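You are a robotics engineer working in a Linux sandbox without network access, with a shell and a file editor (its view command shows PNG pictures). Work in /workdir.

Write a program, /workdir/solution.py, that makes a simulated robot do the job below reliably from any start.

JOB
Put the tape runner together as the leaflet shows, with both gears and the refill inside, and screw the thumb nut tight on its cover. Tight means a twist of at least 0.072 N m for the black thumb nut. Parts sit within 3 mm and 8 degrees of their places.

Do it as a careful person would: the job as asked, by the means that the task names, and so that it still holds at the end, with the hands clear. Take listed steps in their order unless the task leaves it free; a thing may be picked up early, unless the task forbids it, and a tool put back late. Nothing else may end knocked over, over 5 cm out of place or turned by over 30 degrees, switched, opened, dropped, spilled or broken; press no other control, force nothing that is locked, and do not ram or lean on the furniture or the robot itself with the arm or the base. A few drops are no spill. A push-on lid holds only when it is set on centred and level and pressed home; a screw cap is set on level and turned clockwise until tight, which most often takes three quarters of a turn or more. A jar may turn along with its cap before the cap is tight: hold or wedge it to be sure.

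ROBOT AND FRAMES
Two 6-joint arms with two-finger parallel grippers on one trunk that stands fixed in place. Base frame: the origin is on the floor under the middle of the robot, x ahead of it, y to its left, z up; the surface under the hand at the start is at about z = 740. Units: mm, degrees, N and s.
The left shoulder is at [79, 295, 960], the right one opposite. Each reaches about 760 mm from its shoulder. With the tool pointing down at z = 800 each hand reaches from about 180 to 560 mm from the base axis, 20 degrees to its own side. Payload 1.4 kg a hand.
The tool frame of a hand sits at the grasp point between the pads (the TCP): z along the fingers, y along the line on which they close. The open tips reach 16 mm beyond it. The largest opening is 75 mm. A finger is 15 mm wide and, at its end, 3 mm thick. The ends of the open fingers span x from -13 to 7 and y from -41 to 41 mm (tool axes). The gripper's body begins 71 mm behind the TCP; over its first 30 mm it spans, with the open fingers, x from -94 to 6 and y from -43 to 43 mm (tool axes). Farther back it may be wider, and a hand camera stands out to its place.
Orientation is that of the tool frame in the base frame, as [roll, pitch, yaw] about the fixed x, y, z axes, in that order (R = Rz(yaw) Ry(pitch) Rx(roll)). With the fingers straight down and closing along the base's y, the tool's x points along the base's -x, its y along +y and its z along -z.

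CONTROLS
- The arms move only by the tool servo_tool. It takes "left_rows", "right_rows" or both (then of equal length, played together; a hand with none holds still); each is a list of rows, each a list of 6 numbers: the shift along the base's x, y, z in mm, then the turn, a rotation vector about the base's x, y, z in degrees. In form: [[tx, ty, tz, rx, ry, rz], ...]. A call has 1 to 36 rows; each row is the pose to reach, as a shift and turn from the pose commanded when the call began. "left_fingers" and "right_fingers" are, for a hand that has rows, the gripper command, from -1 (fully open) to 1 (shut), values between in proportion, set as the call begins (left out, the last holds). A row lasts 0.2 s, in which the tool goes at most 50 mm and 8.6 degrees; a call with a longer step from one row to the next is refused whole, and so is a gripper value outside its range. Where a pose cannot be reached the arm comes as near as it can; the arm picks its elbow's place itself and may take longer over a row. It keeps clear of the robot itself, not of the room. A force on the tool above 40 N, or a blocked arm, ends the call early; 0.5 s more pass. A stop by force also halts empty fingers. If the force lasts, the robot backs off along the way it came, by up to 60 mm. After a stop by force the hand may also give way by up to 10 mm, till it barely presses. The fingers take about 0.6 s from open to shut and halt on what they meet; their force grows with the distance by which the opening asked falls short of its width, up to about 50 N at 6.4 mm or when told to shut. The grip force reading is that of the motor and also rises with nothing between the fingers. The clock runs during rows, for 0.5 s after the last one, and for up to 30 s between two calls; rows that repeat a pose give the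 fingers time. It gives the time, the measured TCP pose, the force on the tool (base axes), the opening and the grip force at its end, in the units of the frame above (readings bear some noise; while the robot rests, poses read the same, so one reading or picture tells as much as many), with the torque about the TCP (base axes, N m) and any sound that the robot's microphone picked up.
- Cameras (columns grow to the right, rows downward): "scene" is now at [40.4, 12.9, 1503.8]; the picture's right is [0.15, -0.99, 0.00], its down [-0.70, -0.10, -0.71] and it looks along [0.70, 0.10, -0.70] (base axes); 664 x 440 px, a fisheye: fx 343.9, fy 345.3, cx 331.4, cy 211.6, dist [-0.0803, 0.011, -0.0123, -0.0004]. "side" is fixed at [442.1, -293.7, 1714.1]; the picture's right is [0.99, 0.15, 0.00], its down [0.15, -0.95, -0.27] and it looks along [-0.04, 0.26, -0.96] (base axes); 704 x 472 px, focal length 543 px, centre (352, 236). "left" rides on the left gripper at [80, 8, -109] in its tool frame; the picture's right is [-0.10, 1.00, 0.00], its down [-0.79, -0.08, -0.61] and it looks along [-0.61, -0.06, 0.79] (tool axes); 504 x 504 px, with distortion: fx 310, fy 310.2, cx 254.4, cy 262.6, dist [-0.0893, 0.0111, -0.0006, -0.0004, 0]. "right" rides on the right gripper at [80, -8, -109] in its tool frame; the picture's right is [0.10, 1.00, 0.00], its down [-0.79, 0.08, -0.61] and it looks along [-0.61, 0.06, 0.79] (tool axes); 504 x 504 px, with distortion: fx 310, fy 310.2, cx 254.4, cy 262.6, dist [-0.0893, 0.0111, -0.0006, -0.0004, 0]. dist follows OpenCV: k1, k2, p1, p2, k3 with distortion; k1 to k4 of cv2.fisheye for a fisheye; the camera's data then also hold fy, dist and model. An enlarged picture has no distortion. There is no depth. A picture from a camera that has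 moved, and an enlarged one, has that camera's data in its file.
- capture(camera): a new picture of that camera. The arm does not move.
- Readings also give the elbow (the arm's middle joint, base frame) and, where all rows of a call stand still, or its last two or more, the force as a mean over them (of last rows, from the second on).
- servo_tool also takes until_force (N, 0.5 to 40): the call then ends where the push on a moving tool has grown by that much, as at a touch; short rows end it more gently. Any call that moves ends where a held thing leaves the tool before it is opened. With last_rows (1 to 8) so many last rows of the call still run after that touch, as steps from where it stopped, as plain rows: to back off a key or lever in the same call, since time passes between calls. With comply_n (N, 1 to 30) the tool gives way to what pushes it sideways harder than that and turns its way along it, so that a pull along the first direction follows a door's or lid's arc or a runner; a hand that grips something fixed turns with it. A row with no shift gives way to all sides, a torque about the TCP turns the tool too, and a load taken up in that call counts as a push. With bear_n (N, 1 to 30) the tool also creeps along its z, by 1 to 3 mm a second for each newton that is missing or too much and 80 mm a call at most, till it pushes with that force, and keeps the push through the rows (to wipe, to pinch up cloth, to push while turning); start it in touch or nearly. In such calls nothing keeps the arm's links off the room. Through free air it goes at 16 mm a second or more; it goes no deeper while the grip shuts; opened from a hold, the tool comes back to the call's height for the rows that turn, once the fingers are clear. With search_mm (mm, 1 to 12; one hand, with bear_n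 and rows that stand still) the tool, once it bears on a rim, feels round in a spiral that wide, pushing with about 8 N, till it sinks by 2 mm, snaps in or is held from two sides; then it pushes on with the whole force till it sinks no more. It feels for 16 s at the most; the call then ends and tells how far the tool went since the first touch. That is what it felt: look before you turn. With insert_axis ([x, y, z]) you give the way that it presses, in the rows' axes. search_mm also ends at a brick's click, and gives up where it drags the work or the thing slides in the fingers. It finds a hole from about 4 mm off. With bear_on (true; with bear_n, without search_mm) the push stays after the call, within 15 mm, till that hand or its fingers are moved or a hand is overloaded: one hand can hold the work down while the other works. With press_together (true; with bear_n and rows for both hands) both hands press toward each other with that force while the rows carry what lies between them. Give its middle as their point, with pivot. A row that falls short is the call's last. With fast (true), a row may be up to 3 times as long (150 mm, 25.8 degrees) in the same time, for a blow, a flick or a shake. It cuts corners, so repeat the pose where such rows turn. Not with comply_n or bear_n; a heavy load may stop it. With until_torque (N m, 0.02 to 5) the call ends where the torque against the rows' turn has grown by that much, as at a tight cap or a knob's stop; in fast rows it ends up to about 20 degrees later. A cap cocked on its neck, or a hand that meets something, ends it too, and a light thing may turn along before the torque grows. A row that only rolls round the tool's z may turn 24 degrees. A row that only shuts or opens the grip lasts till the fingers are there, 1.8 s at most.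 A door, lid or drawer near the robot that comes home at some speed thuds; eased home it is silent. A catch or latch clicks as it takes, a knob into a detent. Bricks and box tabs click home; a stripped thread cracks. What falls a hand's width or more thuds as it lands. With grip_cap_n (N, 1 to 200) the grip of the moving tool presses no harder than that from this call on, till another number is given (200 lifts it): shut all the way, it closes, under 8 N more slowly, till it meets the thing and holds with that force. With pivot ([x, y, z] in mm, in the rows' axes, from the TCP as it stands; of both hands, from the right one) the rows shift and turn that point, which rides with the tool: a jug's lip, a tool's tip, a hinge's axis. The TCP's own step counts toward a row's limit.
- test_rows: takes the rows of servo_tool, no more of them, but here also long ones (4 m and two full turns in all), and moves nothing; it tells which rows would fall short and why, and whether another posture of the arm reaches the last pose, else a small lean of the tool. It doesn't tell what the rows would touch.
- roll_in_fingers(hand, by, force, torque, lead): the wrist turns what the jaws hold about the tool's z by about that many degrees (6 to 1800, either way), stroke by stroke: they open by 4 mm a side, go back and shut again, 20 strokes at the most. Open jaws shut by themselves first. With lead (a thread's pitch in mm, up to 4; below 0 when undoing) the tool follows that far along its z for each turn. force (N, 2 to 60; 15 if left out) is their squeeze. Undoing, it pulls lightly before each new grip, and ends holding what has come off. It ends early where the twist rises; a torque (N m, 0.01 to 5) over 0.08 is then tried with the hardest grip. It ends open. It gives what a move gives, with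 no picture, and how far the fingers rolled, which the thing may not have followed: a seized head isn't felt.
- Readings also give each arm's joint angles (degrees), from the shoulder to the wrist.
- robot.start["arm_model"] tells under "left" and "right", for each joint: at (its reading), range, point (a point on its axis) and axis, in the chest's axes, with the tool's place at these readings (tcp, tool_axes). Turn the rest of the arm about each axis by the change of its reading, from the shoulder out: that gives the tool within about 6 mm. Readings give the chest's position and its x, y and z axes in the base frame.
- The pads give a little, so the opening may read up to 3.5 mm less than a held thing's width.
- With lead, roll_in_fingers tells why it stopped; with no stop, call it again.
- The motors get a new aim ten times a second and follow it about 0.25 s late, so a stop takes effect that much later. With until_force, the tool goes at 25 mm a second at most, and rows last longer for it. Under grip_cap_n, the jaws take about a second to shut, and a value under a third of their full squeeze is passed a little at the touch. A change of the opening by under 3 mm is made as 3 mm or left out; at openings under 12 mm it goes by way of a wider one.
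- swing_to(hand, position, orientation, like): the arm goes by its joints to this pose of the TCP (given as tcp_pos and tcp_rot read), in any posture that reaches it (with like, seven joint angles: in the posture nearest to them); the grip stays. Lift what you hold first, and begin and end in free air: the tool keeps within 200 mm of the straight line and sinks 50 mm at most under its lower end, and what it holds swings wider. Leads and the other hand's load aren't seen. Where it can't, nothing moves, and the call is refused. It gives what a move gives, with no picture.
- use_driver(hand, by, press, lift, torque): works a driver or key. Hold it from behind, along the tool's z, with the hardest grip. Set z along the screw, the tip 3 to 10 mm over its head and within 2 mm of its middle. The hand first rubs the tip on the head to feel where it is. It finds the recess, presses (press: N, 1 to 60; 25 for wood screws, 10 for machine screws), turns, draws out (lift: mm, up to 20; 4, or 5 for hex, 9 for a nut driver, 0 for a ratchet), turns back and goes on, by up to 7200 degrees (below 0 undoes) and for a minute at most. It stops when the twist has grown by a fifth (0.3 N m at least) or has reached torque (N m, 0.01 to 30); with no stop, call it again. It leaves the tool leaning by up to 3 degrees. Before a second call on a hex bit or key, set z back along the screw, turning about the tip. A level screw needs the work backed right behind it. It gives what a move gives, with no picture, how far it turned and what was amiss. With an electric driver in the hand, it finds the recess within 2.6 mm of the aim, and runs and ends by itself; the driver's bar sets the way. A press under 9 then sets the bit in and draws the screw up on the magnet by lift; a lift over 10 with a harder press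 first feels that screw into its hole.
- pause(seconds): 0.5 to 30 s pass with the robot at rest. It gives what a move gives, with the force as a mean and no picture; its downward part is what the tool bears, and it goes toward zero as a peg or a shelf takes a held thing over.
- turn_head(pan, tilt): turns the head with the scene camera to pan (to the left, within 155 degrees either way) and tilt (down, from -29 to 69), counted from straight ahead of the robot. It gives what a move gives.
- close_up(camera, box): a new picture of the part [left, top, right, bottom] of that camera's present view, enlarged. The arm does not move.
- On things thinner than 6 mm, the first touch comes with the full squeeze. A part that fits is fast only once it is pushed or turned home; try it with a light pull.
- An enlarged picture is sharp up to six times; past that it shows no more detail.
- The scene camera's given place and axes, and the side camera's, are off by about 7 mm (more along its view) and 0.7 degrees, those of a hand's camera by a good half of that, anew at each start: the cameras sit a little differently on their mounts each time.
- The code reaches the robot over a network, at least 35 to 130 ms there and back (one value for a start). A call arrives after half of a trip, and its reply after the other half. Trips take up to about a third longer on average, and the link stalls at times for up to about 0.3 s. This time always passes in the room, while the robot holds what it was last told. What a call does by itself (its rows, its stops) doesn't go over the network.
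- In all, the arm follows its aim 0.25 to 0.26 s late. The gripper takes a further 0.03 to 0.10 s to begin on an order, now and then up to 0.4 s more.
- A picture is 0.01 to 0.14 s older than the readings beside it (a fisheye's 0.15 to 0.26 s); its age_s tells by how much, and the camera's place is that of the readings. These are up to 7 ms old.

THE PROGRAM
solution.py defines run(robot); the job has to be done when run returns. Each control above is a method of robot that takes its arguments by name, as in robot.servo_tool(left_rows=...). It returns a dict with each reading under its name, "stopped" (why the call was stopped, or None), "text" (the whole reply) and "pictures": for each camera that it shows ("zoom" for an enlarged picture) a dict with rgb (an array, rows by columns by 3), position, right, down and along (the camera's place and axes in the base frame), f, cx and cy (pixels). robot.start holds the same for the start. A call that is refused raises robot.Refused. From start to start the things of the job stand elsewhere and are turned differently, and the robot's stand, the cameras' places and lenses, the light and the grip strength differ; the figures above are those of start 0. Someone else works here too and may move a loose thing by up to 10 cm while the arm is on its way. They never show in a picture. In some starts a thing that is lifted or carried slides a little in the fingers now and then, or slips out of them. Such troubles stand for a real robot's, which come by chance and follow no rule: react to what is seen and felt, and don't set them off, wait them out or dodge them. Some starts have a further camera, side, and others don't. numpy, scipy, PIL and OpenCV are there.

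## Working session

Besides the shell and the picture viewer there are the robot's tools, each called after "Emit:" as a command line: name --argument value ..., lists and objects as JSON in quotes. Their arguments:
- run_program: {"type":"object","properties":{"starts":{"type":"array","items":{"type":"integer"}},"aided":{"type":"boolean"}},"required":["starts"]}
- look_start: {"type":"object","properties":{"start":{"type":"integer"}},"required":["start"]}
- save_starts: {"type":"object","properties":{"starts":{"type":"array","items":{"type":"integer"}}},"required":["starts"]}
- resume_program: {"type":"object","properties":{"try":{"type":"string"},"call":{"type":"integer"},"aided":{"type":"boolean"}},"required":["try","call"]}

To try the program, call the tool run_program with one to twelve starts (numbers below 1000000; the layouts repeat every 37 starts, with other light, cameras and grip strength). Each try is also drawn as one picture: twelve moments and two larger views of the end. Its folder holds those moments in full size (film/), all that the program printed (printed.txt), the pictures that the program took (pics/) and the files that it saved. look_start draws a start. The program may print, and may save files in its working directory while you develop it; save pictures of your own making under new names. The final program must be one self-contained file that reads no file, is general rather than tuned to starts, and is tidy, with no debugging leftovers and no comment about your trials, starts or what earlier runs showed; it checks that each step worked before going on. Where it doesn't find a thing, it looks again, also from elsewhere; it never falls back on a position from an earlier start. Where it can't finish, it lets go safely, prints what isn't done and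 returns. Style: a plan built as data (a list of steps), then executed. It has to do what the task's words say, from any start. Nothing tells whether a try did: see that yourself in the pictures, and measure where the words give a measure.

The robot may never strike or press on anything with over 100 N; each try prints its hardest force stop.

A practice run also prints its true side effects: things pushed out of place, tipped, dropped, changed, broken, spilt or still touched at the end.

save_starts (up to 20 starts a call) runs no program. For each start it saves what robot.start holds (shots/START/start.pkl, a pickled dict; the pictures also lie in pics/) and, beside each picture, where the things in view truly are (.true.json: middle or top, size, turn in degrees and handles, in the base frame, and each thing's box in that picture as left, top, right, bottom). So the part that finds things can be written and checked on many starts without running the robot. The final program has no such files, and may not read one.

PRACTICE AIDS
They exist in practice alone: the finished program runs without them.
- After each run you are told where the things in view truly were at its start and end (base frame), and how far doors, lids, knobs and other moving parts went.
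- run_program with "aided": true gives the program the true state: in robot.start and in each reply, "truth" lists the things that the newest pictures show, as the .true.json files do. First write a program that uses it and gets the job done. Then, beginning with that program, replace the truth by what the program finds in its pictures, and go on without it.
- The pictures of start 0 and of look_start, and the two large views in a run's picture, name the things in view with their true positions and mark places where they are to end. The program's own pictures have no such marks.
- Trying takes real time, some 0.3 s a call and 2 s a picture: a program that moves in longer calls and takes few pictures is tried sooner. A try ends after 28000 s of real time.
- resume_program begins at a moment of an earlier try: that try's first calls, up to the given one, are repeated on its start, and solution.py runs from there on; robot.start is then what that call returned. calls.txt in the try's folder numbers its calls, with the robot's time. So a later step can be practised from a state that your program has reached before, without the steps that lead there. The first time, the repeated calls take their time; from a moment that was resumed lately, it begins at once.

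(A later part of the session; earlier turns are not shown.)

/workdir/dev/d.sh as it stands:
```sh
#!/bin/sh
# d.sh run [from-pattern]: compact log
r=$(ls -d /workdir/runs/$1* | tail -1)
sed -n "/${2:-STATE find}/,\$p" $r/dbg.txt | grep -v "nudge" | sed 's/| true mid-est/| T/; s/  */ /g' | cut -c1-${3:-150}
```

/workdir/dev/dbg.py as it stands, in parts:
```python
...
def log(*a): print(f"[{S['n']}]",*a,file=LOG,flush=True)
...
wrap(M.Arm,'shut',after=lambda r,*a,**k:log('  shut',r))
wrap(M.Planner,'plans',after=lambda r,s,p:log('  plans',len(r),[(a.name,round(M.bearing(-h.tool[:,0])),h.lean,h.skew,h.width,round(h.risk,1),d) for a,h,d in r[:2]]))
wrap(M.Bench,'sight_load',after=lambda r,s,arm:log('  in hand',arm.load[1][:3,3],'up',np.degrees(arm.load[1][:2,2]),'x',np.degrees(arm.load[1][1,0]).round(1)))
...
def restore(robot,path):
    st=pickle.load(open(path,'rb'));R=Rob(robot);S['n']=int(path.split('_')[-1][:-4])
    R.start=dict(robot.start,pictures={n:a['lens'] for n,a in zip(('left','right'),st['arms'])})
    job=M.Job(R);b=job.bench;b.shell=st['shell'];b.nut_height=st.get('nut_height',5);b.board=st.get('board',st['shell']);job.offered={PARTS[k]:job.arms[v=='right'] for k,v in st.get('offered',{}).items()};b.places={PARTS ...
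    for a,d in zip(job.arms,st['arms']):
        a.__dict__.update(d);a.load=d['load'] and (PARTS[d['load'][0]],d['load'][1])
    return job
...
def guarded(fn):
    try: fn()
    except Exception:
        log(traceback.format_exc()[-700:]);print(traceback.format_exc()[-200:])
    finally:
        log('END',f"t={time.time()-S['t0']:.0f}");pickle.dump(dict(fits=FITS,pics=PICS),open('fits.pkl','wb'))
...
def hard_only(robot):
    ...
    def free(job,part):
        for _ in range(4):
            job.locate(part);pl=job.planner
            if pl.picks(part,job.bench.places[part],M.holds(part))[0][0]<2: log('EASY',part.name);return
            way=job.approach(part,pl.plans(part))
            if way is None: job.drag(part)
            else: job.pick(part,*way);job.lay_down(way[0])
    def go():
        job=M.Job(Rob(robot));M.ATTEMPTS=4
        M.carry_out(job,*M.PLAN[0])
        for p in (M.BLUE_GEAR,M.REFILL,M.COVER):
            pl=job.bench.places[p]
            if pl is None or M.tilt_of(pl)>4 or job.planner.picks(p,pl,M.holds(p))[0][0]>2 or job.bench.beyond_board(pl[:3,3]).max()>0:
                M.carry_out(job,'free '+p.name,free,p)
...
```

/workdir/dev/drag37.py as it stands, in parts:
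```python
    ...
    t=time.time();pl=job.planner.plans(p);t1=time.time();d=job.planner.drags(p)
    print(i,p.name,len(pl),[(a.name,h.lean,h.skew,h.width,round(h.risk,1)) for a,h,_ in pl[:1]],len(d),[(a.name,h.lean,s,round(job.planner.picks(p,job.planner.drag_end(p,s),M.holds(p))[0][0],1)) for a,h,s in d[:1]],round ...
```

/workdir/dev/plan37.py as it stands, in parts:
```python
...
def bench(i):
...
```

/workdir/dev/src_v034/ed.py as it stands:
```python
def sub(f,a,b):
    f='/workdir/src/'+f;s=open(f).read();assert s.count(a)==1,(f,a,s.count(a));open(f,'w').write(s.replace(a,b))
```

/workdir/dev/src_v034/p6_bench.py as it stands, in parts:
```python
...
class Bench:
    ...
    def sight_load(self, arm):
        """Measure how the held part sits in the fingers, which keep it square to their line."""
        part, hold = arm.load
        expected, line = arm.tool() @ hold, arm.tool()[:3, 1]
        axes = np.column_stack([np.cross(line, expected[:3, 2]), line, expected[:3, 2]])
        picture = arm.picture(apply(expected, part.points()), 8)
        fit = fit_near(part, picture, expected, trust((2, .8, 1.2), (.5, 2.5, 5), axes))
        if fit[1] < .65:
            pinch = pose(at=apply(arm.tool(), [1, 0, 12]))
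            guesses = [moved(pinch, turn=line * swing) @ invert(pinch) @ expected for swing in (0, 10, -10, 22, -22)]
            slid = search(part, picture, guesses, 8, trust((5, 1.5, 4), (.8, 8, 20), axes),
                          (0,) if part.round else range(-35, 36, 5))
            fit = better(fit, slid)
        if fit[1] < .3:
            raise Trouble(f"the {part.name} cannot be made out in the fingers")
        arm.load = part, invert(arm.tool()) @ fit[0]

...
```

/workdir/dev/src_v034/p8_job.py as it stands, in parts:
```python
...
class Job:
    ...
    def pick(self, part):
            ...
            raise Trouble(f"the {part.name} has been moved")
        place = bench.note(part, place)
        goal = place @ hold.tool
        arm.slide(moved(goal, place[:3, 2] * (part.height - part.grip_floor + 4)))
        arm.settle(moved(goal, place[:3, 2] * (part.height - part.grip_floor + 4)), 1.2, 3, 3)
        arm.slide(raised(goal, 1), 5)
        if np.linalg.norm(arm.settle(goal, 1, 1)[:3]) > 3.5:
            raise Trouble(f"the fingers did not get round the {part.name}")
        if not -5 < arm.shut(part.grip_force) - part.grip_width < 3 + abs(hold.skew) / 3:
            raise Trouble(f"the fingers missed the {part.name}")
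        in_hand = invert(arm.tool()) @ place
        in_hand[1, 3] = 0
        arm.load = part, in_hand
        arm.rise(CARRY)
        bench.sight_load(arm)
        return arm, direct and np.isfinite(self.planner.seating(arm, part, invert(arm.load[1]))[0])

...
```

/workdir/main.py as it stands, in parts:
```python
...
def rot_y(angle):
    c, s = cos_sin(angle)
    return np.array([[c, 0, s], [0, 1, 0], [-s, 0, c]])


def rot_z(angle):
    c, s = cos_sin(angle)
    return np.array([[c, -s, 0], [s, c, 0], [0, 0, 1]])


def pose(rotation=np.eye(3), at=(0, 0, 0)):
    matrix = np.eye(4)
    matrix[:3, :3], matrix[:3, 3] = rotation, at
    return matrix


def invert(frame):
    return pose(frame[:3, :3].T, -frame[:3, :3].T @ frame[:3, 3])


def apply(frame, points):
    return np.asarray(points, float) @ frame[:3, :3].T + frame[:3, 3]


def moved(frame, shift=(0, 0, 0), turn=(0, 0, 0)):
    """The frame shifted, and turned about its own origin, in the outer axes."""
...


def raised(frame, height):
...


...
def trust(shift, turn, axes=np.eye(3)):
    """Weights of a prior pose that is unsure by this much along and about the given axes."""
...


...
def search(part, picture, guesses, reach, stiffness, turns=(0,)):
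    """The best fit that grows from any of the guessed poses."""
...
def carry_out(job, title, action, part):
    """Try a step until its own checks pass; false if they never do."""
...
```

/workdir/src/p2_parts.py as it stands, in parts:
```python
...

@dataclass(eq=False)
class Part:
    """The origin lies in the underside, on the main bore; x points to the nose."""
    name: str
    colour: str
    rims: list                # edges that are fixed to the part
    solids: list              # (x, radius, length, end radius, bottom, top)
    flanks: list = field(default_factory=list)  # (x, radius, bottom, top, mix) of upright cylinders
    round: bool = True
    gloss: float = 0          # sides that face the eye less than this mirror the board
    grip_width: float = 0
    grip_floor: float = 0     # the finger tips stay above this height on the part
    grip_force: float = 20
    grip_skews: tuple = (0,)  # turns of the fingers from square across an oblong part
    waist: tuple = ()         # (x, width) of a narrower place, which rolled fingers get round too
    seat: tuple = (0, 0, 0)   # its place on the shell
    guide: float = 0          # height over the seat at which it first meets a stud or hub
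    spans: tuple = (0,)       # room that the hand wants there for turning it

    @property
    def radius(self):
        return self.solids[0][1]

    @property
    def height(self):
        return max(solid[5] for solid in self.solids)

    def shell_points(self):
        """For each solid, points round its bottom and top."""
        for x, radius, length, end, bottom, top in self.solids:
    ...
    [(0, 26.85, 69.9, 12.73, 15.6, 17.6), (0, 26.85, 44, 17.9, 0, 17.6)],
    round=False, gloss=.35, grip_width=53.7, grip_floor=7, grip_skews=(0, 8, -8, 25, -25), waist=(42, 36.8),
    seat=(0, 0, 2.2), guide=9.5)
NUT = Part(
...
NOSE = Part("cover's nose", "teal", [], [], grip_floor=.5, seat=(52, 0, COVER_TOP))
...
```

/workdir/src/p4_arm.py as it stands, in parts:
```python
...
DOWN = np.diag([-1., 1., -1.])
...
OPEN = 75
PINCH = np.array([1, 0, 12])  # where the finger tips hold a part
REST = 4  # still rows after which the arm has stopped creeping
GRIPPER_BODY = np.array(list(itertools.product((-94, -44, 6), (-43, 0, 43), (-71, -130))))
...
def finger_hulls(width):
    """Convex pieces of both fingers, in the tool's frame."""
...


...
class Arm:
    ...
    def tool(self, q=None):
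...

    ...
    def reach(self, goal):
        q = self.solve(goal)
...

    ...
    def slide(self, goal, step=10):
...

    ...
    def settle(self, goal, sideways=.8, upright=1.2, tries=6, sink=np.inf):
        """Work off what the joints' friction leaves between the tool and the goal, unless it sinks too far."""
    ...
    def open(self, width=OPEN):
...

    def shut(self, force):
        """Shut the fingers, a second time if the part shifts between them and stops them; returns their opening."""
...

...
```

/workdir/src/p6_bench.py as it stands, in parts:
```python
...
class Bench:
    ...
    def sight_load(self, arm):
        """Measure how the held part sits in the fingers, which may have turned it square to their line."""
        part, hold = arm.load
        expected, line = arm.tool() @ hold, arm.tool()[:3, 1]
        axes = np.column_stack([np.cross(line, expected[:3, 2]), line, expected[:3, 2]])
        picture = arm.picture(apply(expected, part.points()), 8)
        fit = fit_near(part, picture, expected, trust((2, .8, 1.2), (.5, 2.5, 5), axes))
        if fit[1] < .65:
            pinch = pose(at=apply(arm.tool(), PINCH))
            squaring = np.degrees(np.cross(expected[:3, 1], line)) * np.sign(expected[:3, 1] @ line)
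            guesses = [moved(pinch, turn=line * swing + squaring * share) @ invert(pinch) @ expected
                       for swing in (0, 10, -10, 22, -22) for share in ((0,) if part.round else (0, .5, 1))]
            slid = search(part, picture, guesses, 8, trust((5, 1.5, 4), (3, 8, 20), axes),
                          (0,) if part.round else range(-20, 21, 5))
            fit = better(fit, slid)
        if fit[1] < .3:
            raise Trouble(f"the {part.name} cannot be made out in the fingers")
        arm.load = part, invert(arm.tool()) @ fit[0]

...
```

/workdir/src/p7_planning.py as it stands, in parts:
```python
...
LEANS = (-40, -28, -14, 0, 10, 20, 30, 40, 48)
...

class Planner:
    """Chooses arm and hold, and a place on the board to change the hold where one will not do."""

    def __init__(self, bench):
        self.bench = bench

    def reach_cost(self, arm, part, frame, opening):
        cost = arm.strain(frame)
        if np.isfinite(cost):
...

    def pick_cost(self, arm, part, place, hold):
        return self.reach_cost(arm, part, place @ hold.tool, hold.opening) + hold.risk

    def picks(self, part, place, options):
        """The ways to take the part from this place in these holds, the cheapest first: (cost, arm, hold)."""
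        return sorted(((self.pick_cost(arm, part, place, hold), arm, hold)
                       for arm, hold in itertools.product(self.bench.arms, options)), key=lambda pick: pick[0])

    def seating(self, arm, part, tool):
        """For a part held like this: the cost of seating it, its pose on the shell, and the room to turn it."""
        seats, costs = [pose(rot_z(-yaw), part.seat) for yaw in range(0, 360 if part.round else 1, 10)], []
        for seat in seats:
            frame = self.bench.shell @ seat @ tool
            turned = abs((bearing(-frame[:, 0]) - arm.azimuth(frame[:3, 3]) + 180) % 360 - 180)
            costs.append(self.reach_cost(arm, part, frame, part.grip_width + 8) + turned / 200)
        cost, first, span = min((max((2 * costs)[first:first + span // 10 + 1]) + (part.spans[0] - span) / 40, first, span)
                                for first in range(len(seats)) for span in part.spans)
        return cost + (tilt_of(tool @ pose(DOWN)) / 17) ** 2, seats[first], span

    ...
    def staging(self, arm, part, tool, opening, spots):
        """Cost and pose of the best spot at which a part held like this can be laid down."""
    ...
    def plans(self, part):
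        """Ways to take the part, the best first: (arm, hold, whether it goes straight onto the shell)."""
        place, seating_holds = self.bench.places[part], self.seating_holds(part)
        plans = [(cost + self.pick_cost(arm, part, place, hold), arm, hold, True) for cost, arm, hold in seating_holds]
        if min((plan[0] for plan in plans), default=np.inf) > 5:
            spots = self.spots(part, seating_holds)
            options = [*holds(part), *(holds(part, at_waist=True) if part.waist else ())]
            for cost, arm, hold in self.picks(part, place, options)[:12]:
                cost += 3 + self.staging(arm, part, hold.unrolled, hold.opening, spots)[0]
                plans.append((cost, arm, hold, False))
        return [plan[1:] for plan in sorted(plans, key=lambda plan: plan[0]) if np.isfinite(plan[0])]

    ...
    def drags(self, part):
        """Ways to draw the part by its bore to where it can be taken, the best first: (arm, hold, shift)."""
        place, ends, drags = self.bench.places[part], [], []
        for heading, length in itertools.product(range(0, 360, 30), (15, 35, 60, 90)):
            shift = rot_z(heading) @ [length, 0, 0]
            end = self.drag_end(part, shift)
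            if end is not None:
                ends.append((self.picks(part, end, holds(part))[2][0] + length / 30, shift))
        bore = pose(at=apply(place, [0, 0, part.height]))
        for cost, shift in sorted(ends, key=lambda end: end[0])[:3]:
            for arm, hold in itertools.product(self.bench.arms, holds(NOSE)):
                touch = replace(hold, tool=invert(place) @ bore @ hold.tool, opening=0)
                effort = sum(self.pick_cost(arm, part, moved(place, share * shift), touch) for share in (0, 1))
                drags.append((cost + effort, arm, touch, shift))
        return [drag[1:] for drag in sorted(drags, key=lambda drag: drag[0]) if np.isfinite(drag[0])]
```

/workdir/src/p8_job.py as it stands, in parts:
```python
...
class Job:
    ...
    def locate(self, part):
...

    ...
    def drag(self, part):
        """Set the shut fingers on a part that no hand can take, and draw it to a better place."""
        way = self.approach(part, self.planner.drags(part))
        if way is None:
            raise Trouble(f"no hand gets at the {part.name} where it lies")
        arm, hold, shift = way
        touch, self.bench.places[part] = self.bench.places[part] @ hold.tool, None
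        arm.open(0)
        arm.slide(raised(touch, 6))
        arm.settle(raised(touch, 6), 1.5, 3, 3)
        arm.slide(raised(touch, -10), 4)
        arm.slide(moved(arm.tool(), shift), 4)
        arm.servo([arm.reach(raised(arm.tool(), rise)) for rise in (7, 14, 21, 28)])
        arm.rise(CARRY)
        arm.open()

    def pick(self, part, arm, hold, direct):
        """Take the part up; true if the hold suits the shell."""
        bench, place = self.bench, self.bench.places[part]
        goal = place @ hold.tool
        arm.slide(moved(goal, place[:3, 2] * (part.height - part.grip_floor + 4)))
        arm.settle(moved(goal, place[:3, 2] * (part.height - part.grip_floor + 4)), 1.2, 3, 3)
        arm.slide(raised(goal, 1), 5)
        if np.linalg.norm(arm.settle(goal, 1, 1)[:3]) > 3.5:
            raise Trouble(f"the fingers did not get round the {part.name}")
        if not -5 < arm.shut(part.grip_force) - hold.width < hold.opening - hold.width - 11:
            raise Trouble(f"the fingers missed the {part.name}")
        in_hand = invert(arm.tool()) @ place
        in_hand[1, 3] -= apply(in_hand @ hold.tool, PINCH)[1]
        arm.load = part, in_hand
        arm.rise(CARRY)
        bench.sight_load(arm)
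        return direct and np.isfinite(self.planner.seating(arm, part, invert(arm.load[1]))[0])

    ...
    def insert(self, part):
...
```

Emit:
run_program --starts '[1,18,19,40,55,56,7,26]' --aided true

```text
start 1: the program ran to its end; ended at 183 s after 123 calls; force stops 0; side effects: none; picture: runs/041_start1/film.png
truly, at the start (base frame, mm): large red gear middle [359.0, 141.0, 756.0], turned 165.0 degrees; small blue gear middle [397.0, -254.0, 747.0], turned -143.0 degrees; tape refill middle [549.0, 152.0, 745.0], turned -96.0 degrees; teal runner cover middle [510.0, -111.0, 758.0], turned -55.0 degrees; black thumb nut middle [313.0, 59.0, 754.0], turned -23.0 degrees; runner parts board middle [395.0, 80.0, 747.0], turned -90.0 degrees; grey runner shell middle [430.0, 76.0, 762.0], turned -90.0 degrees; tape runner leaflet middle [708.0, 76.0, 873.0], turned -96.0 degrees; foam sticker f middle [540.0, -423.0, 754.0], turned -90.0 degrees
truly, at the end (base frame, mm): large red gear middle [359.0, 141.0, 756.0], turned 165.0 degrees; small blue gear middle [397.0, -254.0, 747.0], turned -143.0 degrees; tape refill middle [442.0, 241.0, 754.0], turned -90.0 degrees; teal runner cover middle [510.0, -111.0, 758.0], turned -55.0 degrees; black thumb nut middle [313.0, 59.0, 754.0], turned -23.0 degrees; grey runner shell middle [430.0, 76.0, 762.0], turned -90.0 degrees; runner parts board middle [395.0, 80.0, 747.0], turned -90.0 degrees; tape runner leaflet middle [708.0, 76.0, 873.0], turned -96.0 degrees; red foam heart middle [537.0, -489.0, 754.0], turned -90.0 degrees; foam sticker f middle [540.0, -423.0, 754.0], turned -90.0 degrees; foam sticker o middle [540.0, -555.0, 754.0], turned -90.0 degrees; foam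 sticker c middle [618.0, -489.0, 754.0], turned -90.0 degrees; foam sticker p middle [618.0, -423.0, 754.0], turned -90.0 degrees; foam sticker n middle [618.0, -555.0, 754.0], turned -90.0 degrees

start 18: the program ran to its end; ended at 210 s after 140 calls; force stops 0; side effects: none; picture: runs/041_start18/film.png
truly, at the start (base frame, mm): large red gear middle [409.0, 130.0, 756.0], turned -167.0 degrees; small blue gear middle [428.0, -72.0, 756.0], turned -54.0 degrees; tape refill middle [654.0, 296.0, 745.0], turned 92.0 degrees; teal runner cover middle [637.0, -42.0, 755.0], turned 96.0 degrees; black thumb nut middle [443.0, 43.0, 754.0], turned 152.0 degrees; runner parts board middle [495.0, 80.0, 747.0], turned -90.0 degrees; grey runner shell middle [530.0, 76.0, 762.0], turned -90.0 degrees
truly, at the end (base frame, mm): large red gear middle [409.0, 130.0, 756.0], turned -167.0 degrees; small blue gear middle [428.0, -72.0, 756.0], turned -54.0 degrees; tape refill middle [469.0, 257.0, 754.0], turned 60.0 degrees; teal runner cover middle [669.0, -69.0, 749.0], turned 113.0 degrees; black thumb nut middle [443.0, 43.0, 754.0], turned 152.0 degrees; grey runner shell middle [530.0, 76.0, 762.0], turned -90.0 degrees; runner parts board middle [495.0, 80.0, 747.0], turned -90.0 degrees; foam sticker f middle [640.0, -423.0, 754.0], turned -90.0 degrees; tape runner leaflet middle [811.0, 111.0, 873.0], turned -92.0 degrees; foam sticker p middle [718.0, -423.0, 754.0], turned -90.0 degrees; red foam heart middle [637.0, -489.0, 754.0], turned -90.0 degrees; foam sticker r middle [796.0, -423.0, 754.0], turned -90.0 degrees; foam sticker c middle [718.0, -489.0, 754.0], turned -90.0 degrees; foam sticker u middle [796.0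, -489.0, 754.0], turned -90.0 degrees
Trying to free cover: the fingers missed the cover.
Trying to free cover: the fingers missed the cover.
Trying to free cover: no hand gets at the cover where it lies.
Trying to free cover: no hand gets at the cover where it lies.

start 19: the program ran to its end; ended at 189 s after 133 calls; force stops 0; side effects: none; picture: runs/041_start19/film.png
truly, at the start (base frame, mm): large red gear middle [447.0, 2.0, 756.0], turned 179.0 degrees; small blue gear middle [427.0, -277.0, 752.0], turned 27.0 degrees; tape refill middle [575.0, 196.0, 754.0], turned 53.0 degrees; teal runner cover middle [624.0, -95.0, 756.0], turned -88.0 degrees; black thumb nut middle [425.0, 64.0, 754.0], turned 129.0 degrees; runner parts board middle [495.0, -20.0, 747.0], turned -90.0 degrees; grey runner shell middle [530.0, -24.0, 762.0], turned -90.0 degrees
truly, at the end (base frame, mm): large red gear middle [447.0, 2.0, 756.0], turned 180.0 degrees; small blue gear middle [427.0, -277.0, 752.0], turned 27.0 degrees; tape refill middle [575.0, 196.0, 754.0], turned 53.0 degrees; teal runner cover middle [657.0, 1.0, 749.0], turned -87.0 degrees; black thumb nut middle [425.0, 64.0, 754.0], turned 129.0 degrees; grey runner shell middle [530.0, -24.0, 762.0], turned -90.0 degrees; runner parts board middle [495.0, -20.0, 747.0], turned -90.0 degrees; tape runner leaflet middle [812.0, -9.0, 873.0], turned -79.0 degrees; foam sticker f middle [640.0, -523.0, 754.0], turned -90.0 degrees; foam sticker p middle [718.0, -523.0, 754.0], turned -90.0 degrees
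Trying to free cover: the fingers missed the cover.
Trying to free cover: the fingers missed the cover.
Trying to free cover: the fingers missed the cover.
Trying to free cover: no hand gets at the cover where it lies.

start 40: the program ran to its end; ended at 149 s after 105 calls; force stops 0; side effects: none; picture: runs/041_start40/film.png
truly, at the start (base frame, mm): large red gear middle [411.0, 149.0, 756.0], turned -66.0 degrees; small blue gear middle [369.0, -105.0, 756.0], turned 102.0 degrees; tape refill middle [544.0, 303.0, 752.0], turned 99.0 degrees; teal runner cover middle [637.0, -47.0, 755.0], turned -97.0 degrees; black thumb nut middle [427.0, 4.0, 754.0], turned 170.0 degrees; runner parts board middle [495.0, 30.0, 747.0], turned -90.0 degrees; grey runner shell middle [530.0, 26.0, 762.0], turned -90.0 degrees
truly, at the end (base frame, mm): large red gear middle [411.0, 149.0, 756.0], turned -66.0 degrees; small blue gear middle [369.0, -105.0, 756.0], turned 102.0 degrees; tape refill middle [544.0, 303.0, 752.0], turned 99.0 degrees; teal runner cover middle [605.0, -63.0, 758.0], turned -149.0 degrees; black thumb nut middle [427.0, 4.0, 754.0], turned 170.0 degrees; grey runner shell middle [530.0, 26.0, 762.0], turned -90.0 degrees; runner parts board middle [495.0, 30.0, 747.0], turned -90.0 degrees; tape runner leaflet middle [794.0, 152.0, 873.0], turned -87.0 degrees
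Trying to free cover: the cover cannot be made out in the fingers.
Trying to free cover: the cover slipped out of the fingers.

start 55: the program ran to its end; ended at 334 s after 237 calls; force stops 0; side effects: none; picture: runs/041_start55/film.png
truly, at the start (base frame, mm): large red gear middle [409.0, 130.0, 756.0], turned -167.0 degrees; small blue gear middle [428.0, -72.0, 756.0], turned -54.0 degrees; tape refill middle [654.0, 296.0, 745.0], turned 92.0 degrees; teal runner cover middle [637.0, -42.0, 755.0], turned 96.0 degrees; black thumb nut middle [443.0, 43.0, 754.0], turned 152.0 degrees; runner parts board middle [495.0, 80.0, 747.0], turned -90.0 degrees; grey runner shell middle [530.0, 76.0, 762.0], turned -90.0 degrees
truly, at the end (base frame, mm): large red gear middle [409.0, 130.0, 756.0], turned -166.0 degrees; small blue gear middle [428.0, -72.0, 756.0], turned -54.0 degrees; tape refill middle [470.0, 258.0, 754.0], turned 60.0 degrees; teal runner cover middle [523.0, -38.0, 758.0], turned -26.0 degrees; black thumb nut middle [443.0, 43.0, 754.0], turned 152.0 degrees; runner parts board middle [495.0, 80.0, 747.0], turned -90.0 degrees; grey runner shell middle [530.0, 76.0, 762.0], turned -90.0 degrees; tape runner leaflet middle [808.0, 111.0, 873.0], turned -93.0 degrees; red foam heart middle [637.0, -489.0, 754.0], turned -90.0 degrees; foam sticker f middle [640.0, -423.0, 754.0], turned -90.0 degrees; foam sticker o middle [640.0, -555.0, 754.0], turned -90.0 degrees
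Trying to free refill: the refill has been moved.
Trying to free refill: the fingers did not get round the refill.
Trying to free cover: the fingers missed the cover.
Trying to free cover: the fingers did not get round the cover.
Trying to free cover: the fingers did not get round the cover.

start 56: the program ran to its end; ended at 174 s after 120 calls; force stops 0; side effects: none; picture: runs/041_start56/film.png
truly, at the start (base frame, mm): large red gear middle [447.0, 2.0, 756.0], turned 180.0 degrees; small blue gear middle [427.0, -277.0, 752.0], turned 27.0 degrees; tape refill middle [575.0, 197.0, 754.0], turned 53.0 degrees; teal runner cover middle [624.0, -94.0, 756.0], turned -88.0 degrees; black thumb nut middle [425.0, 64.0, 754.0], turned 129.0 degrees; runner parts board middle [495.0, -20.0, 747.0], turned -90.0 degrees; grey runner shell middle [530.0, -24.0, 762.0], turned -90.0 degrees
truly, at the end (base frame, mm): large red gear middle [447.0, 2.0, 756.0], turned 180.0 degrees; small blue gear middle [427.0, -277.0, 752.0], turned 27.0 degrees; tape refill middle [575.0, 197.0, 754.0], turned 53.0 degrees; teal runner cover middle [405.0, 156.0, 758.0], turned -91.0 degrees; black thumb nut middle [425.0, 64.0, 754.0], turned 129.0 degrees; runner parts board middle [495.0, -20.0, 747.0], turned -90.0 degrees; grey runner shell middle [530.0, -24.0, 762.0], turned -90.0 degrees; tape runner leaflet middle [812.0, -8.0, 873.0], turned -79.0 degrees; foam sticker f middle [640.0, -523.0, 754.0], turned -90.0 degrees; red foam heart middle [637.0, -589.0, 754.0], turned -90.0 degrees
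Trying to free cover: the fingers missed the cover.

start 7: the program ran to its end; ended at 189 s after 124 calls; force stops 0; side effects: none; picture: runs/041_start7/film.png
truly, at the start (base frame, mm): large red gear middle [407.0, 15.0, 756.0], turned 177.0 degrees; small blue gear middle [318.0, -60.0, 756.0], turned -4.0 degrees; tape refill middle [564.0, 206.0, 754.0], turned 130.0 degrees; teal runner cover middle [588.0, 44.0, 755.0], turned -92.0 degrees; black thumb nut middle [394.0, 110.0, 754.0], turned 87.0 degrees; runner parts board middle [445.0, 80.0, 747.0], turned -90.0 degrees; grey runner shell middle [480.0, 76.0, 762.0], turned -90.0 degrees
truly, at the end (base frame, mm): large red gear middle [407.0, 15.0, 756.0], turned 177.0 degrees; small blue gear middle [318.0, -60.0, 756.0], turned -4.0 degrees; tape refill middle [564.0, 206.0, 754.0], turned 130.0 degrees; teal runner cover middle [384.0, 197.0, 758.0], turned -94.0 degrees; black thumb nut middle [394.0, 110.0, 754.0], turned 87.0 degrees; runner parts board middle [445.0, 80.0, 747.0], turned -90.0 degrees; grey runner shell middle [480.0, 76.0, 762.0], turned -90.0 degrees; tape runner leaflet middle [773.0, 165.0, 873.0], turned -83.0 degrees; red foam heart middle [587.0, -489.0, 754.0], turned -90.0 degrees; foam sticker f middle [590.0, -423.0, 754.0], turned -90.0 degrees; foam sticker o middle [590.0, -555.0, 754.0], turned -90.0 degrees
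Trying to free cover: the cover is not where it was seen.

start 26: the program ran to its end; ended at 100 s after 78 calls; force stops 0; side effects: none; picture: runs/041_start26/film.png
truly, at the start (base frame, mm): large red gear middle [454.0, 184.0, 756.0], turned -42.0 degrees; small blue gear middle [359.0, 139.0, 753.0], turned -100.0 degrees; tape refill middle [617.0, 253.0, 754.0], turned -5.0 degrees; teal runner cover middle [560.0, -2.0, 758.0], turned 0.0 degrees; black thumb nut middle [462.0, 114.0, 754.0], turned -157.0 degrees; runner parts board middle [495.0, 130.0, 747.0], turned -90.0 degrees; grey runner shell middle [530.0, 126.0, 762.0], turned -90.0 degrees
truly, at the end (base frame, mm): large red gear middle [504.0, 261.0, 756.0], turned -53.0 degrees; small blue gear middle [359.0, 139.0, 753.0], turned -100.0 degrees; tape refill middle [617.0, 253.0, 754.0], turned -5.0 degrees; teal runner cover middle [560.0, -2.0, 758.0], turned 0.0 degrees; black thumb nut middle [462.0, 114.0, 754.0], turned -157.0 degrees; runner parts board middle [495.0, 130.0, 747.0], turned -90.0 degrees; grey runner shell middle [530.0, 126.0, 762.0], turned -90.0 degrees; red foam heart middle [637.0, -439.0, 754.0], turned -90.0 degrees; foam sticker o middle [640.0, -505.0, 754.0], turned -90.0 degrees; tape runner leaflet middle [810.0, 169.0, 873.0], turned -86.0 degrees; foam sticker f middle [640.0, -373.0, 754.0], turned -90.0 degrees
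```

```bash
cd /workdir; for s in 18 19 40 55 56; do echo == $s; sh dev/d.sh 041_start$s "STATE find" 200 | grep "approach cover\|plans\|shut\|STOP\|TROUBLE\|settle\|sight_load\|drags\|slide" | awk '/plans/{p=$0;next} /approach cover/{print substr(p,1,75)} {print}' | sed -n '/approach cover/,$p' | cut -c1-130 | head -34; done
```

```text
== 18
[103] approach cover q=0.84 [636.5 -74.2 746.4] yaw 96.0 tilt 12.7 | T [ 1.5 4.4 -0.4] yaw 96.0 tilt 13
[105] settle [-0.2 0.4 -2.6 0.1 0.4 0.1]
[106] settle [-0.1 -1. 0.2 0. -0.3 0.2]
[107] STOP stopped in row 2 (left hand): the held thing left the tool; the commanded pose is now the measured one
[108] shut 0.0
[108] TROUBLE the fingers missed the cover
[115] plans 7 [('left', -160, 48, 20, 36.8, 5.1, False), ('left', -170, 48,
[120] approach cover q=0.45 [657.8 -62.7 747.1] yaw 114.3 tilt 1.8 | T [14.6 -6.4 -7.8] yaw 113.0 tilt 0
[121] settle [-0.6 0.5 -1.8 -0.2 -0.1 -0.4]
[122] settle [ 0.1 0.1 0.2 0.3 -0.3 0.2]
[123] shut 0.7
[123] TROUBLE the fingers missed the cover
[130] drags 0 []
[130] TROUBLE no hand gets at the cover where it lies
[138] drags 0 []
[138] TROUBLE no hand gets at the cover where it lies
== 19
[79] approach cover q=0.87 [604.1 -72.1 749.7] yaw -88.2 tilt 21.1 | T [15.9 5.3 -0.4] yaw -88.0 tilt 21
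[83] settle [ 2.4 1.3 4.6 0.1 -0.7 0.2]
[87] settle [-0.3 -0. -0.2 -0. 0.2 -0.1]
[88] shut 0.0
[88] TROUBLE the fingers missed the cover
[95] plans 12 [('right', 178, 48, -10, 36.8, 4.4, False), ('right', -178, 4
[100] approach cover q=0.90 [631.5 -72.5 744.7] yaw -101.0 tilt 9.9 | T [17.3 5.8 -0.3] yaw -101.0 tilt 10
[104] settle [-0.7 0.8 0. -0.1 0.3 0.3]
[109] settle [ 0.2 0.4 -0.2 0. -0.2 -0.1]
[110] shut 0.0
[110] TROUBLE the fingers missed the cover
[116] plans 9 [('right', 178, 48, -10, 36.8, 4.4, False), ('right', 166, 40
[121] approach cover q=0.58 [638.7 -24.2 743.9] yaw -97.3 tilt 3.6 | T [21.3 11.8 -4. ] yaw -97.0 tilt 0
[122] settle [ 0.2 -0.5 1.8 0.1 -0.1 0.1]
[124] settle [-0.8 -0.5 0. -0.1 0.4 0. ]
[125] shut 0.1
[125] TROUBLE the fingers missed the cover
[131] drags 0 []
[131] TROUBLE no hand gets at the cover where it lies
== 40
[78] approach cover q=0.87 [637.6 -29.5 745.6] yaw -97.0 tilt 12.0 | T [ 0.9 10.1 0.2] yaw -97.0 tilt 12
[79] settle [ 0.6 -0.6 -2. -0.1 0.1 -0.1]
[82] settle [-0.1 0.5 -0.1 -0.1 -0.2 0.1]
[83] shut 37.0
[86] sight_load cover q=0.06 [636.7 -31. 800.5] yaw -96.8 tilt 12.8 | T [ 4.6 13.6 -0.9] yaw -110.0 tilt 16
[86] sight_load cover q=0.21 [653.2 -37.6 797.3] yaw -105.4 tilt 1.8 | T [-5.6 19.2 2.4] yaw -110.0 tilt 16
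[86] TROUBLE the cover cannot be made out in the fingers
[88] STOP stopped in row 9 (right hand): the held thing left the tool; the commanded pose is now the measured one
[88] TROUBLE the cover slipped out of the fingers
== 55
[144] approach cover q=0.94 [650.4 -68.2 746.4] yaw 95.7 tilt 12.4 | T [-12.5 -1.6 -0.1] yaw 96.0 tilt 13
[146] settle [-0.1 0.2 0.7 -0.1 -0.2 -0.1]
[153] settle [-1.2 -0.5 -2.6 -0.1 0.1 -0.1]
[154] STOP stopped in row 1 (right hand): the held thing left the tool; the commanded pose is now the measured one
[155] shut 0.0
[155] TROUBLE the fingers missed the cover
[162] plans 7 [('right', -25, 48, -25, 53.7, 5.0, False), ('right', 6, 48, 
[167] approach cover q=0.91 [648.5 -74. 748.5] yaw 76.5 tilt 13.4 | T [-16.1 -1.1 -1.3] yaw 76.0 tilt 14
[168] settle [ 0.4 0.3 -1. 0.2 -0.4 0.1]
[175] settle [-4.9 -1.8 -9.9 -0.3 1.1 -0.1]
[175] TROUBLE the fingers did not get round the cover
[181] plans 7 [('right', -25, 48, -25, 53.7, 5.0, False), ('right', 6, 48, 
[186] approach cover q=0.95 [646.2 -75. 748.2] yaw 76.3 tilt 13.8 | T [-13.8 -0.1 -0.9] yaw 76.0 tilt 14
[190] settle [ 0.8 1. 4.2 -0.1 -0.2 -0. ]
[197] settle [ 4. 0.1 5.3 0.3 -0.9 -0. ]
[197] TROUBLE the fingers did not get round the cover
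[203] plans 7 [('right', -25, 48, -25, 53.7, 5.0, False), ('right', 6, 48, 
[208] approach cover q=0.96 [646. -74.9 748.4] yaw 76.2 tilt 13.7 | T [-13.7 -0.1 -1.1] yaw 76.0 tilt 14
[210] settle [ 0.5 0.8 1. -0.1 -0.4 -0.2]
[217] settle [ 2.5 0.2 2.2 0.3 -0.6 -0.2]
[218] shut 53.5
[220] sight_load cover q=0.23 [643.5 -72.2 798. ] yaw 76.3 tilt 14.2 | T [-4.2 -0.9 -0.5] yaw 63.0 tilt 13
[220] sight_load cover q=0.71 [646.2 -68.6 797.4] yaw 63.1 tilt 13.2 | T [-12.7 -1.8 0.1] yaw 63.0 tilt 13
[227] settle [-1.8 0.4 0.6 0.3 0.8 -0.3]
== 56
[79] approach cover q=0.90 [622.8 -78.8 749.8] yaw -88.2 tilt 21.2 | T [-2.8 12.9 -0.4] yaw -88.0 tilt 21
[81] settle [-0.4 0.7 2.9 0.1 -0.2 0. ]
[84] settle [ 0.6 0.5 0.3 -0.1 -0. 0.1]
[85] shut 0.0
[85] TROUBLE the fingers missed the cover
[92] plans 12 [('right', 178, 48, -10, 36.8, 4.4, False), ('right', -178, 4
[97] approach cover q=0.86 [645.5 -35.6 745.5] yaw -101.8 tilt 11.0 | T [-2.5 12. 0.2] yaw -102.0 tilt 11
[98] settle [ 0.3 0.3 -0.4 0.2 -0.4 0.1]
[103] settle [ 0. 0.8 -0.3 0.1 -0. 0.1]
[104] shut 38.6
[107] sight_load cover q=0.13 [642.3 -36.5 794.2] yaw -103.6 tilt 11.4 | T [ 1.5 12.8 0.7] yaw -107.0 tilt 8
[107] sight_load cover q=0.54 [646.8 -36.8 794.4] yaw -106.5 tilt 8.0 | T [-1.2 12.7 0.3] yaw -107.0 tilt 8
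[111] settle [ 0.7 -1.6 -1. 0.2 -0.1 -0.2]
```

```bash
cd /workdir; for r in 034_start0 034_start5 028_start6 034_start22 041_start7; do echo == $r; grep -h "plans\|shut\|TROUBLE\|pick cover\|approach cover\|sight_load cover\|settle" runs/$r/dbg.txt | awk '/plans/{p=$0;next} /(pick|approach) cover/{print substr(p,1,70);on=1} on{print}' | sed 's/  */ /g' | cut -c1-120 | head -13; done; grep -h "plans" runs/0[0-3]*/dbg.txt | grep -c "42, False"
```

```text
== 034_start0
[229] plans 6 [('left', 25, 40, 25, False), ('left', 25, 50, 25, Fal
[234] pick cover q=0.60 [611.4 85.3 746.8] yaw -71.1 tilt 12.5 | true mid-est [-0.7 -5.5 -1.3] yaw -71.0 tilt 13
[238] settle [ 0. -0.6 1. -0.1 -0.1 0.1]
[240] settle [-0.6 0.1 -0.6 0.2 0.1 0.1]
[241] shut 55.1
[244] sight_load cover q=0.00 [608.2 85. 796.9] yaw -71.1 tilt 12.9 | true mid-est [ 2.4 -5.1 0.9] yaw -70.0 tilt 13
[244] sight_load cover q=0.67 [610.1 84.7 799.6] yaw -71.4 tilt 12.9 | true mid-est [ 0.6 -4.8 -1.9] yaw -70.0 tilt 13
[248] settle [ 0.2 0. -0.7 0.1 0.2 0. ]
[254] plans 15 [('left', 0, 0, 0, True), ('left', 0, 10, 0, True)]
[259] pick cover q=1.00 [371.1 -6.8 749.5] yaw -14.0 tilt 0.1 | true mid-est [ 1.9 -2.4 -0.2] yaw -14.0 tilt 0
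[263] settle [-1.9 -0.5 1.3 -0.1 0.1 0. ]
[265] settle [ 0.4 0. -0.5 -0.1 0.1 -0. ]
[266] shut 53.6
== 034_start5
[246] plans 4 [('left', -155, 50, 25, False), ('left', -138, 40, 42,
[251] pick cover q=0.92 [589.9 47.7 746.1] yaw 87.9 tilt 14.8 | true mid-est [-7.1 -4.5 0.5] yaw 87.0 tilt 15
[255] settle [-0.5 -0.8 -0.1 0. 0.3 0. ]
[262] settle [-0.4 0.8 -3.7 -0. 0.1 0.2]
[262] TROUBLE the fingers did not get round the cover
[269] plans 4 [('left', -155, 50, 25, False), ('left', -138, 40, 42,
[274] pick cover q=0.93 [590.4 47.3 746.1] yaw 87.8 tilt 14.7 | true mid-est [-7.7 -4.1 0.5] yaw 87.0 tilt 15
[277] settle [ 0.1 -0.9 1.6 0.1 -0. -0. ]
[284] settle [-0.7 0.6 -3. -0.1 0.3 0.2]
[285] shut 55.9
[288] sight_load cover q=0.76 [586.1 47.6 795.6] yaw 88.5 tilt 15.6 | true mid-est [-7.2 -3.3 0.9] yaw 87.0 tilt 16
[292] settle [ 0.4 -0.3 -0.4 0. -0.2 0.1]
[298] plans 21 [('left', 0, 0, 0, True), ('left', 0, 10, 0, True)]
== 028_start6
[243] plans 12 [('left', -172, 50, 8, False), ('right', -155, 40, 25
[248] pick cover q=0.92 [ 535.9 -138. 747.4] yaw 110.0 tilt 13.4 | true mid-est [-0.4 11.9 -1.2] yaw 110.0 tilt 14
[249] settle [-0.2 0. -1.7 -0.1 -0.3 -0.2]
[256] settle [ 0.1 0.4 -0.6 0.1 0.1 -0. ]
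[257] shut 53.4
[260] sight_load cover q=0.47 [ 532.6 -136.7 799.1] yaw 110.3 tilt 14.0 | true mid-est [-0.1 11.8 -1.2] yaw 110.0 tilt 1
[260] sight_load cover q=0.46 [ 532.3 -136.6 799.2] yaw 110.2 tilt 14.0 | true mid-est [ 0.1 11.6 -1.3] yaw 110.0 tilt 1
[266] settle [ 1.2 1.4 -1.2 0.2 -0.1 0.1]
[272] plans 17 [('left', 0, 0, 0, True), ('left', 0, 10, 0, True)]
[277] pick cover q=0.98 [ 300.8 -133.7 750.2] yaw 29.7 tilt 0.5 | true mid-est [ 3. 13.8 -0.8] yaw 30.0 tilt 0
[281] settle [-0.5 0.8 -1.1 0.1 -0. 0. ]
[282] settle [ 0.4 -0.8 -0.6 -0.3 -0.3 0.1]
[283] shut 53.4
== 034_start22
[247] plans 12 [('left', 180, 30, 0, False), ('left', -172, 30, 8, F
[252] pick cover q=0.95 [565.7 76.4 749.1] yaw 138.6 tilt 0.2 | true mid-est [ 6.2 -11.8 0.1] yaw 139.0 tilt 0
[255] settle [-0.1 0.4 1.6 0. -0.3 0. ]
[261] settle [-0.5 0. 0.3 -0.2 0.1 0. ]
[262] shut 53.6
[265] sight_load cover q=0.94 [563.6 75.3 792. ] yaw 137.7 tilt 1.0 | true mid-est [ 5.9 -11. -0.3] yaw 138.0 tilt 1
[271] settle [-1.6 1.1 -1.1 0.4 0.4 -0. ]
[280] plans 19 [('right', 180, 0, 0, True), ('right', 180, 10, 0, Tr
[286] pick cover q=1.00 [392.7 39.7 749.3] yaw 149.4 tilt 0.5 | true mid-est [ 9.2 -11.9 -0.3] yaw 150.0 tilt 0
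[289] settle [ 0. 0.8 -0.7 -0. 0.1 -0. ]
[294] settle [-0.8 -0.2 -0.5 0.1 -0. 0. ]
[295] shut 53.6
[297] sight_load cover q=0.99 [391.7 40.3 787.7] yaw 150.1 tilt 0.4 | true mid-est [ 9.4 -12.1 -0.7] yaw 151.0 tilt 0
== 041_start7
[76] plans 12 [('right', 168, 48, -20, 36.8, 5.6, False), ('left', 1
[84] approach cover q=0.81 [606.9 72.8 746.3] yaw -92.2 tilt 12.5 | true mid-est [-19.7 -1.1 -0.3] yaw -92.0 tilt 13
[88] settle [-0.2 0.6 -0.6 -0.1 0.3 0. ]
[91] settle [ 0.2 -0.9 0.1 0.1 -0. 0. ]
[92] shut 38.5
[94] sight_load cover q=0.15 [603.6 72.8 792.9] yaw -92.4 tilt 12.7 | true mid-est [-13.3 1.1 2.5] yaw -105.0 tilt 10
[94] sight_load cover q=0.61 [612.3 71.4 792.2] yaw -103.5 tilt 9.3 | true mid-est [-16.2 1.6 1.8] yaw -105.0 tilt 10
[100] settle [ 0.8 -1.5 -1.9 -0.2 0.1 -0.2]
[109] TROUBLE the cover is not where it was seen
4
```

```bash
cd /workdir/src; python3 - <<'E'
from ed import sub
sub('p2_parts.py','''    waist: tuple = ()         # (x, width) of a narrower place, which rolled fingers get round too
''','')
sub('p2_parts.py',''' waist=(42, 36.8),
    seat=''','''
    seat=''')
s=open('p7_planning.py').read()
a=s.index('@dataclass');b=s.index('class Planner')
s=s[:a]+'''@dataclass
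class Hold:
    """A way to hold or touch a part, with the tool's pose in the part's frame."""
    tool: np.ndarray
    lean: float
    skew: float = 0
    opening: float = 0


def holds(part):
    """All the holds that are considered.  Leaning the hand about the fingers' line adds reach."""
    for yaw, skew, lean in itertools.product(range(0, 360, 15 if part.round else 180), part.grip_skews, LEANS):
        rotation = rot_z(yaw + skew) @ rot_y(-lean) @ DOWN
        tip = np.array([1 + max(lean, 0) / 12, 0, 16])
        lowest = min(rotation[2] @ ([x, 0, 16] - tip) for x in (-4.5, 7))
        yield Hold(pose(rotation, [0, 0, part.grip_floor - lowest] - rotation @ tip), lean, skew,
                   min(OPEN, part.grip_width + 14 + abs(skew) / 3))


def hooks(part, place):
    """Ways to set a corner of the shut finger tips into the bore of a part at this place."""
    bore = apply(place, [0, 0, part.height])
    for heading, lean, spin in itertools.product(range(-75, 76, 15), (18, 26, 34, 42), (40, -40, 65, -65)):
        rotation = rot_z(heading) @ rot_y(-lean) @ rot_z(spin) @ DOWN
        corner = min(np.vstack(finger_hulls(0)), key=lambda point: place[:3, 2] @ rotation @ point)
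        yield Hold(invert(place) @ pose(rotation, bore - rotation @ corner), lean)


'''+s[b:]
a=s.index('    def pick_cost');b=s.index('    def seating(')
s=s[:a]+'''    def pick_cost(self, arm, part, place, hold):
        cost = self.reach_cost(arm, part, place @ hold.tool, hold.opening)
        return cost + (hold.lean / (30 if hold.lean > -20 else 20)) ** 2 + (hold.skew / 16) ** 2

    def picks(self, part, place):
        """All ways to take the part from this place, the cheapest first: (cost, arm, hold)."""
        return sorted(((self.pick_cost(arm, part, place, hold), arm, hold)
                       for arm, hold in itertools.product(self.bench.arms, holds(part))), key=lambda pick: pick[0])

'''+s[b:]
open('p7_planning.py','w').write(s)
sub('p7_planning.py','''            options = [*holds(part), *(holds(part, at_waist=True) if part.waist else ())]
            for cost, arm, hold in self.picks(part, place, options)[:12]:
                cost += 3 + self.staging(arm, part, hold.unrolled, hold.opening, spots)[0]
''','''            for cost, arm, hold in self.picks(part, place)[:12]:
                cost += 3 + self.staging(arm, part, hold.tool, hold.opening, spots)[0]
''')
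sub('p7_planning.py','self.picks(part, end, holds(part))[2][0]','self.picks(part, end)[2][0]')
sub('p7_planning.py','''        bore = pose(at=apply(place, [0, 0, part.height]))
        for cost, shift in sorted(ends, key=lambda end: end[0])[:3]:
            for arm, hold in itertools.product(self.bench.arms, holds(NOSE)):
                touch = replace(hold, tool=invert(place) @ bore @ hold.tool, opening=0)
                effort = sum(self.pick_cost(arm, part, moved(place, share * shift), touch) for share in (0, 1))
                drags.append((cost + effort, arm, touch, shift))
''','''        for cost, shift in sorted(ends, key=lambda end: end[0])[:3]:
            for arm, hook in itertools.product(self.bench.arms, hooks(part, place)):
                effort = sum(self.pick_cost(arm, part, frame, hook) for frame in (place, moved(place, shift)))
                drags.append((cost + effort, arm, hook, shift))
''')
sub('p8_job.py','''arm.shut(part.grip_force) - hold.width < hold.opening - hold.width - 11:''','''arm.shut(part.grip_force) - part.grip_width < 3 + abs(hold.skew) / 3:''')
sub('p8_job.py','''        in_hand[1, 3] -= apply(in_hand @ hold.tool, PINCH)[1]
''','''        in_hand[1, 3] = 0
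''')
sub('p8_job.py','''        """Set the shut fingers on a part that no hand can take, and draw it to a better place."""''','''        """Hook the shut fingers into the bore of a part that no hand can take, and draw it to a better place."""''')
sub('p8_job.py','''        arm, hold, shift = way
        touch, self.bench.places[part] = self.bench.places[part] @ hold.tool, None
        arm.open(0)
        arm.slide(raised(touch, 6))
        arm.settle(raised(touch, 6), 1.5, 3, 3)
        arm.slide(raised(touch, -10), 4)
        arm.slide(moved(arm.tool(), shift), 4)
''','''        arm, hook, shift = way
        touch, self.bench.places[part] = self.bench.places[part] @ hook.tool, None
        along = shift / np.linalg.norm(shift)
        over = moved(touch, [0, 0, 5] - 2 * along)
        arm.open(0)
        arm.slide(over)
        arm.settle(over, .7, 2.5)
        arm.slide(moved(touch, [0, 0, -14] + 4 * along), 3)
        arm.slide(moved(arm.tool(), shift), 3)
''')
sub('p6_bench.py','''            squaring = np.degrees(np.cross(expected[:3, 1], line)) * np.sign(expected[:3, 1] @ line)
            guesses = [moved(pinch, turn=line * swing + squaring * share) @ invert(pinch) @ expected
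                       for swing in (0, 10, -10, 22, -22) for share in ((0,) if part.round else (0, .5, 1))]
            slid = search(part, picture, guesses, 8, trust((5, 1.5, 4), (3, 8, 20), axes),
                          (0,) if part.round else range(-20, 21, 5))
''','''            guesses = [moved(pinch, turn=line * swing) @ invert(pinch) @ expected for swing in (0, 10, -10, 22, -22)]
            slid = search(part, picture, guesses, 8, trust((5, 1.5, 4), (.8, 8, 20), axes),
                          (0,) if part.round else range(-35, 36, 5))
''')
sub('p6_bench.py','''apply(arm.tool(), PINCH))''','''apply(arm.tool(), [1, 0, 12]))''')
sub('p6_bench.py','''which may have turned it square to their line''','''which keep it square to their line''')
sub('p4_arm.py','''PINCH = np.array([1, 0, 12])  # where the finger tips hold a part
''','')
E
sh build.sh; cd ..; sed -i 's/,M.holds(p))/)/; s/h.lean,h.skew,h.width,round(h.risk,1))/h.lean,h.skew)/' dev/drag37.py; python3 dev/drag37.py
sed -i "s/h.width,round(h.risk,1),d)/d)/; s/,M.holds(part))/)/; s/,M.holds(p))/)/" dev/dbg.py; ls runs/041_start19/state* runs/041_start18/state* runs/041_start40/state*
cat >> dev/dbg.py <<'E'
def hard_resume(robot,path,parts,tries=3):
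    def go():
        job=restore(robot,path);pl=job.planner
        def free(job,part):
            for _ in range(tries):
                job.locate(part)
                if pl.picks(part,job.bench.places[part])[0][0]<2: log('EASY',part.name);return
                job.drag(part)
        M.ATTEMPTS=2
        for p in parts: M.carry_out(job,'free',free,p)
    guarded(go)
def which(robot,runs):
    import glob
    found=[]
    for r in runs:
        for d in glob.glob(f'/workdir/runs/{r}*'):
            if not os.path.exists(d+'/calls.txt'): continue
            times={int(l.split()[0]):float(l.split()[1]) for l in open(d+'/calls.txt') if l[0].isdigit()}
            for f in glob.glob(d+'/state_*.pkl'):
                n=int(f.split('_')[-1][:-4])
                if n in times: found.append((abs(times[n]-robot.start['time_s']),f))
    log('RESUME',min(found));return min(found)[1]
E
cat > solution.py <<'E'
import sys; sys.path.insert(0,'/workdir/dev')
from dbg import *
def run(robot): hard_resume(robot,which(robot,['041']),[M.COVER])
E
```

```text
1 refill 0 [] 278 [('left', 18, array([ 7.5, 13. ,  0. ]), np.float64(4.0))] 1 1
3 cover 0 [] 123 [('right', 34, array([-60.,   0.,   0.]), np.float64(2.0))] 0 1
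9 blue gear 12 [('right', -28, 0)] 36 [('left', 18, array([35.,  0.,  0.]), np.float64(0.0))] 0 3
18 cover 0 [] 137 [('right', 34, array([-77.9, -45. ,   0. ]), np.float64(0.8))] 0 1
18 refill 2 [('left', 40, 40)] 0 [] 1 1
19 cover 0 [] 182 [('right', 26, array([-52., -30.,   0.]), np.float64(1.3))] 0 1
25 refill 0 [] 228 [('left', 26, array([-90.,   0.,   0.]), np.float64(0.0))] 0 1
5 cover 1 [('left', 48, 25)] 349 [('left', 18, array([-30.3,  17.5,   0. ]), np.float64(1.0))] 1 1
runs/041_start18/state_62.pkl
runs/041_start19/state_68.pkl
runs/041_start40/state_62.pkl
```

Emit:
resume_program --try "041_start40" --call 62 --aided true

```text
start 40: the program ran to its end; ended at 185 s after 74 calls; force stops 0; side effects: none; picture: runs/042_start40/film.png
truly, at the start (base frame, mm): large red gear middle [411.0, 149.0, 756.0], turned -66.0 degrees; small blue gear middle [369.0, -105.0, 756.0], turned 102.0 degrees; tape refill middle [544.0, 303.0, 752.0], turned 99.0 degrees; teal runner cover middle [637.0, -47.0, 755.0], turned -97.0 degrees; black thumb nut middle [427.0, 4.0, 754.0], turned 170.0 degrees; runner parts board middle [495.0, 30.0, 747.0], turned -90.0 degrees; grey runner shell middle [530.0, 26.0, 762.0], turned -90.0 degrees
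truly, at the end (base frame, mm): large red gear middle [411.0, 149.0, 756.0], turned -66.0 degrees; small blue gear middle [369.0, -105.0, 756.0], turned 102.0 degrees; tape refill middle [544.0, 303.0, 752.0], turned 99.0 degrees; teal runner cover middle [612.0, -49.0, 770.0], turned -93.0 degrees; black thumb nut middle [427.0, 4.0, 754.0], turned 170.0 degrees; grey runner shell middle [530.0, 26.0, 762.0], turned -90.0 degrees; runner parts board middle [495.0, 30.0, 747.0], turned -90.0 degrees; tape runner leaflet middle [794.0, 152.0, 873.0], turned -87.0 degrees
Trying to free: the cover is not where it was seen.
Trying to free: the cover is not where it was seen.
```

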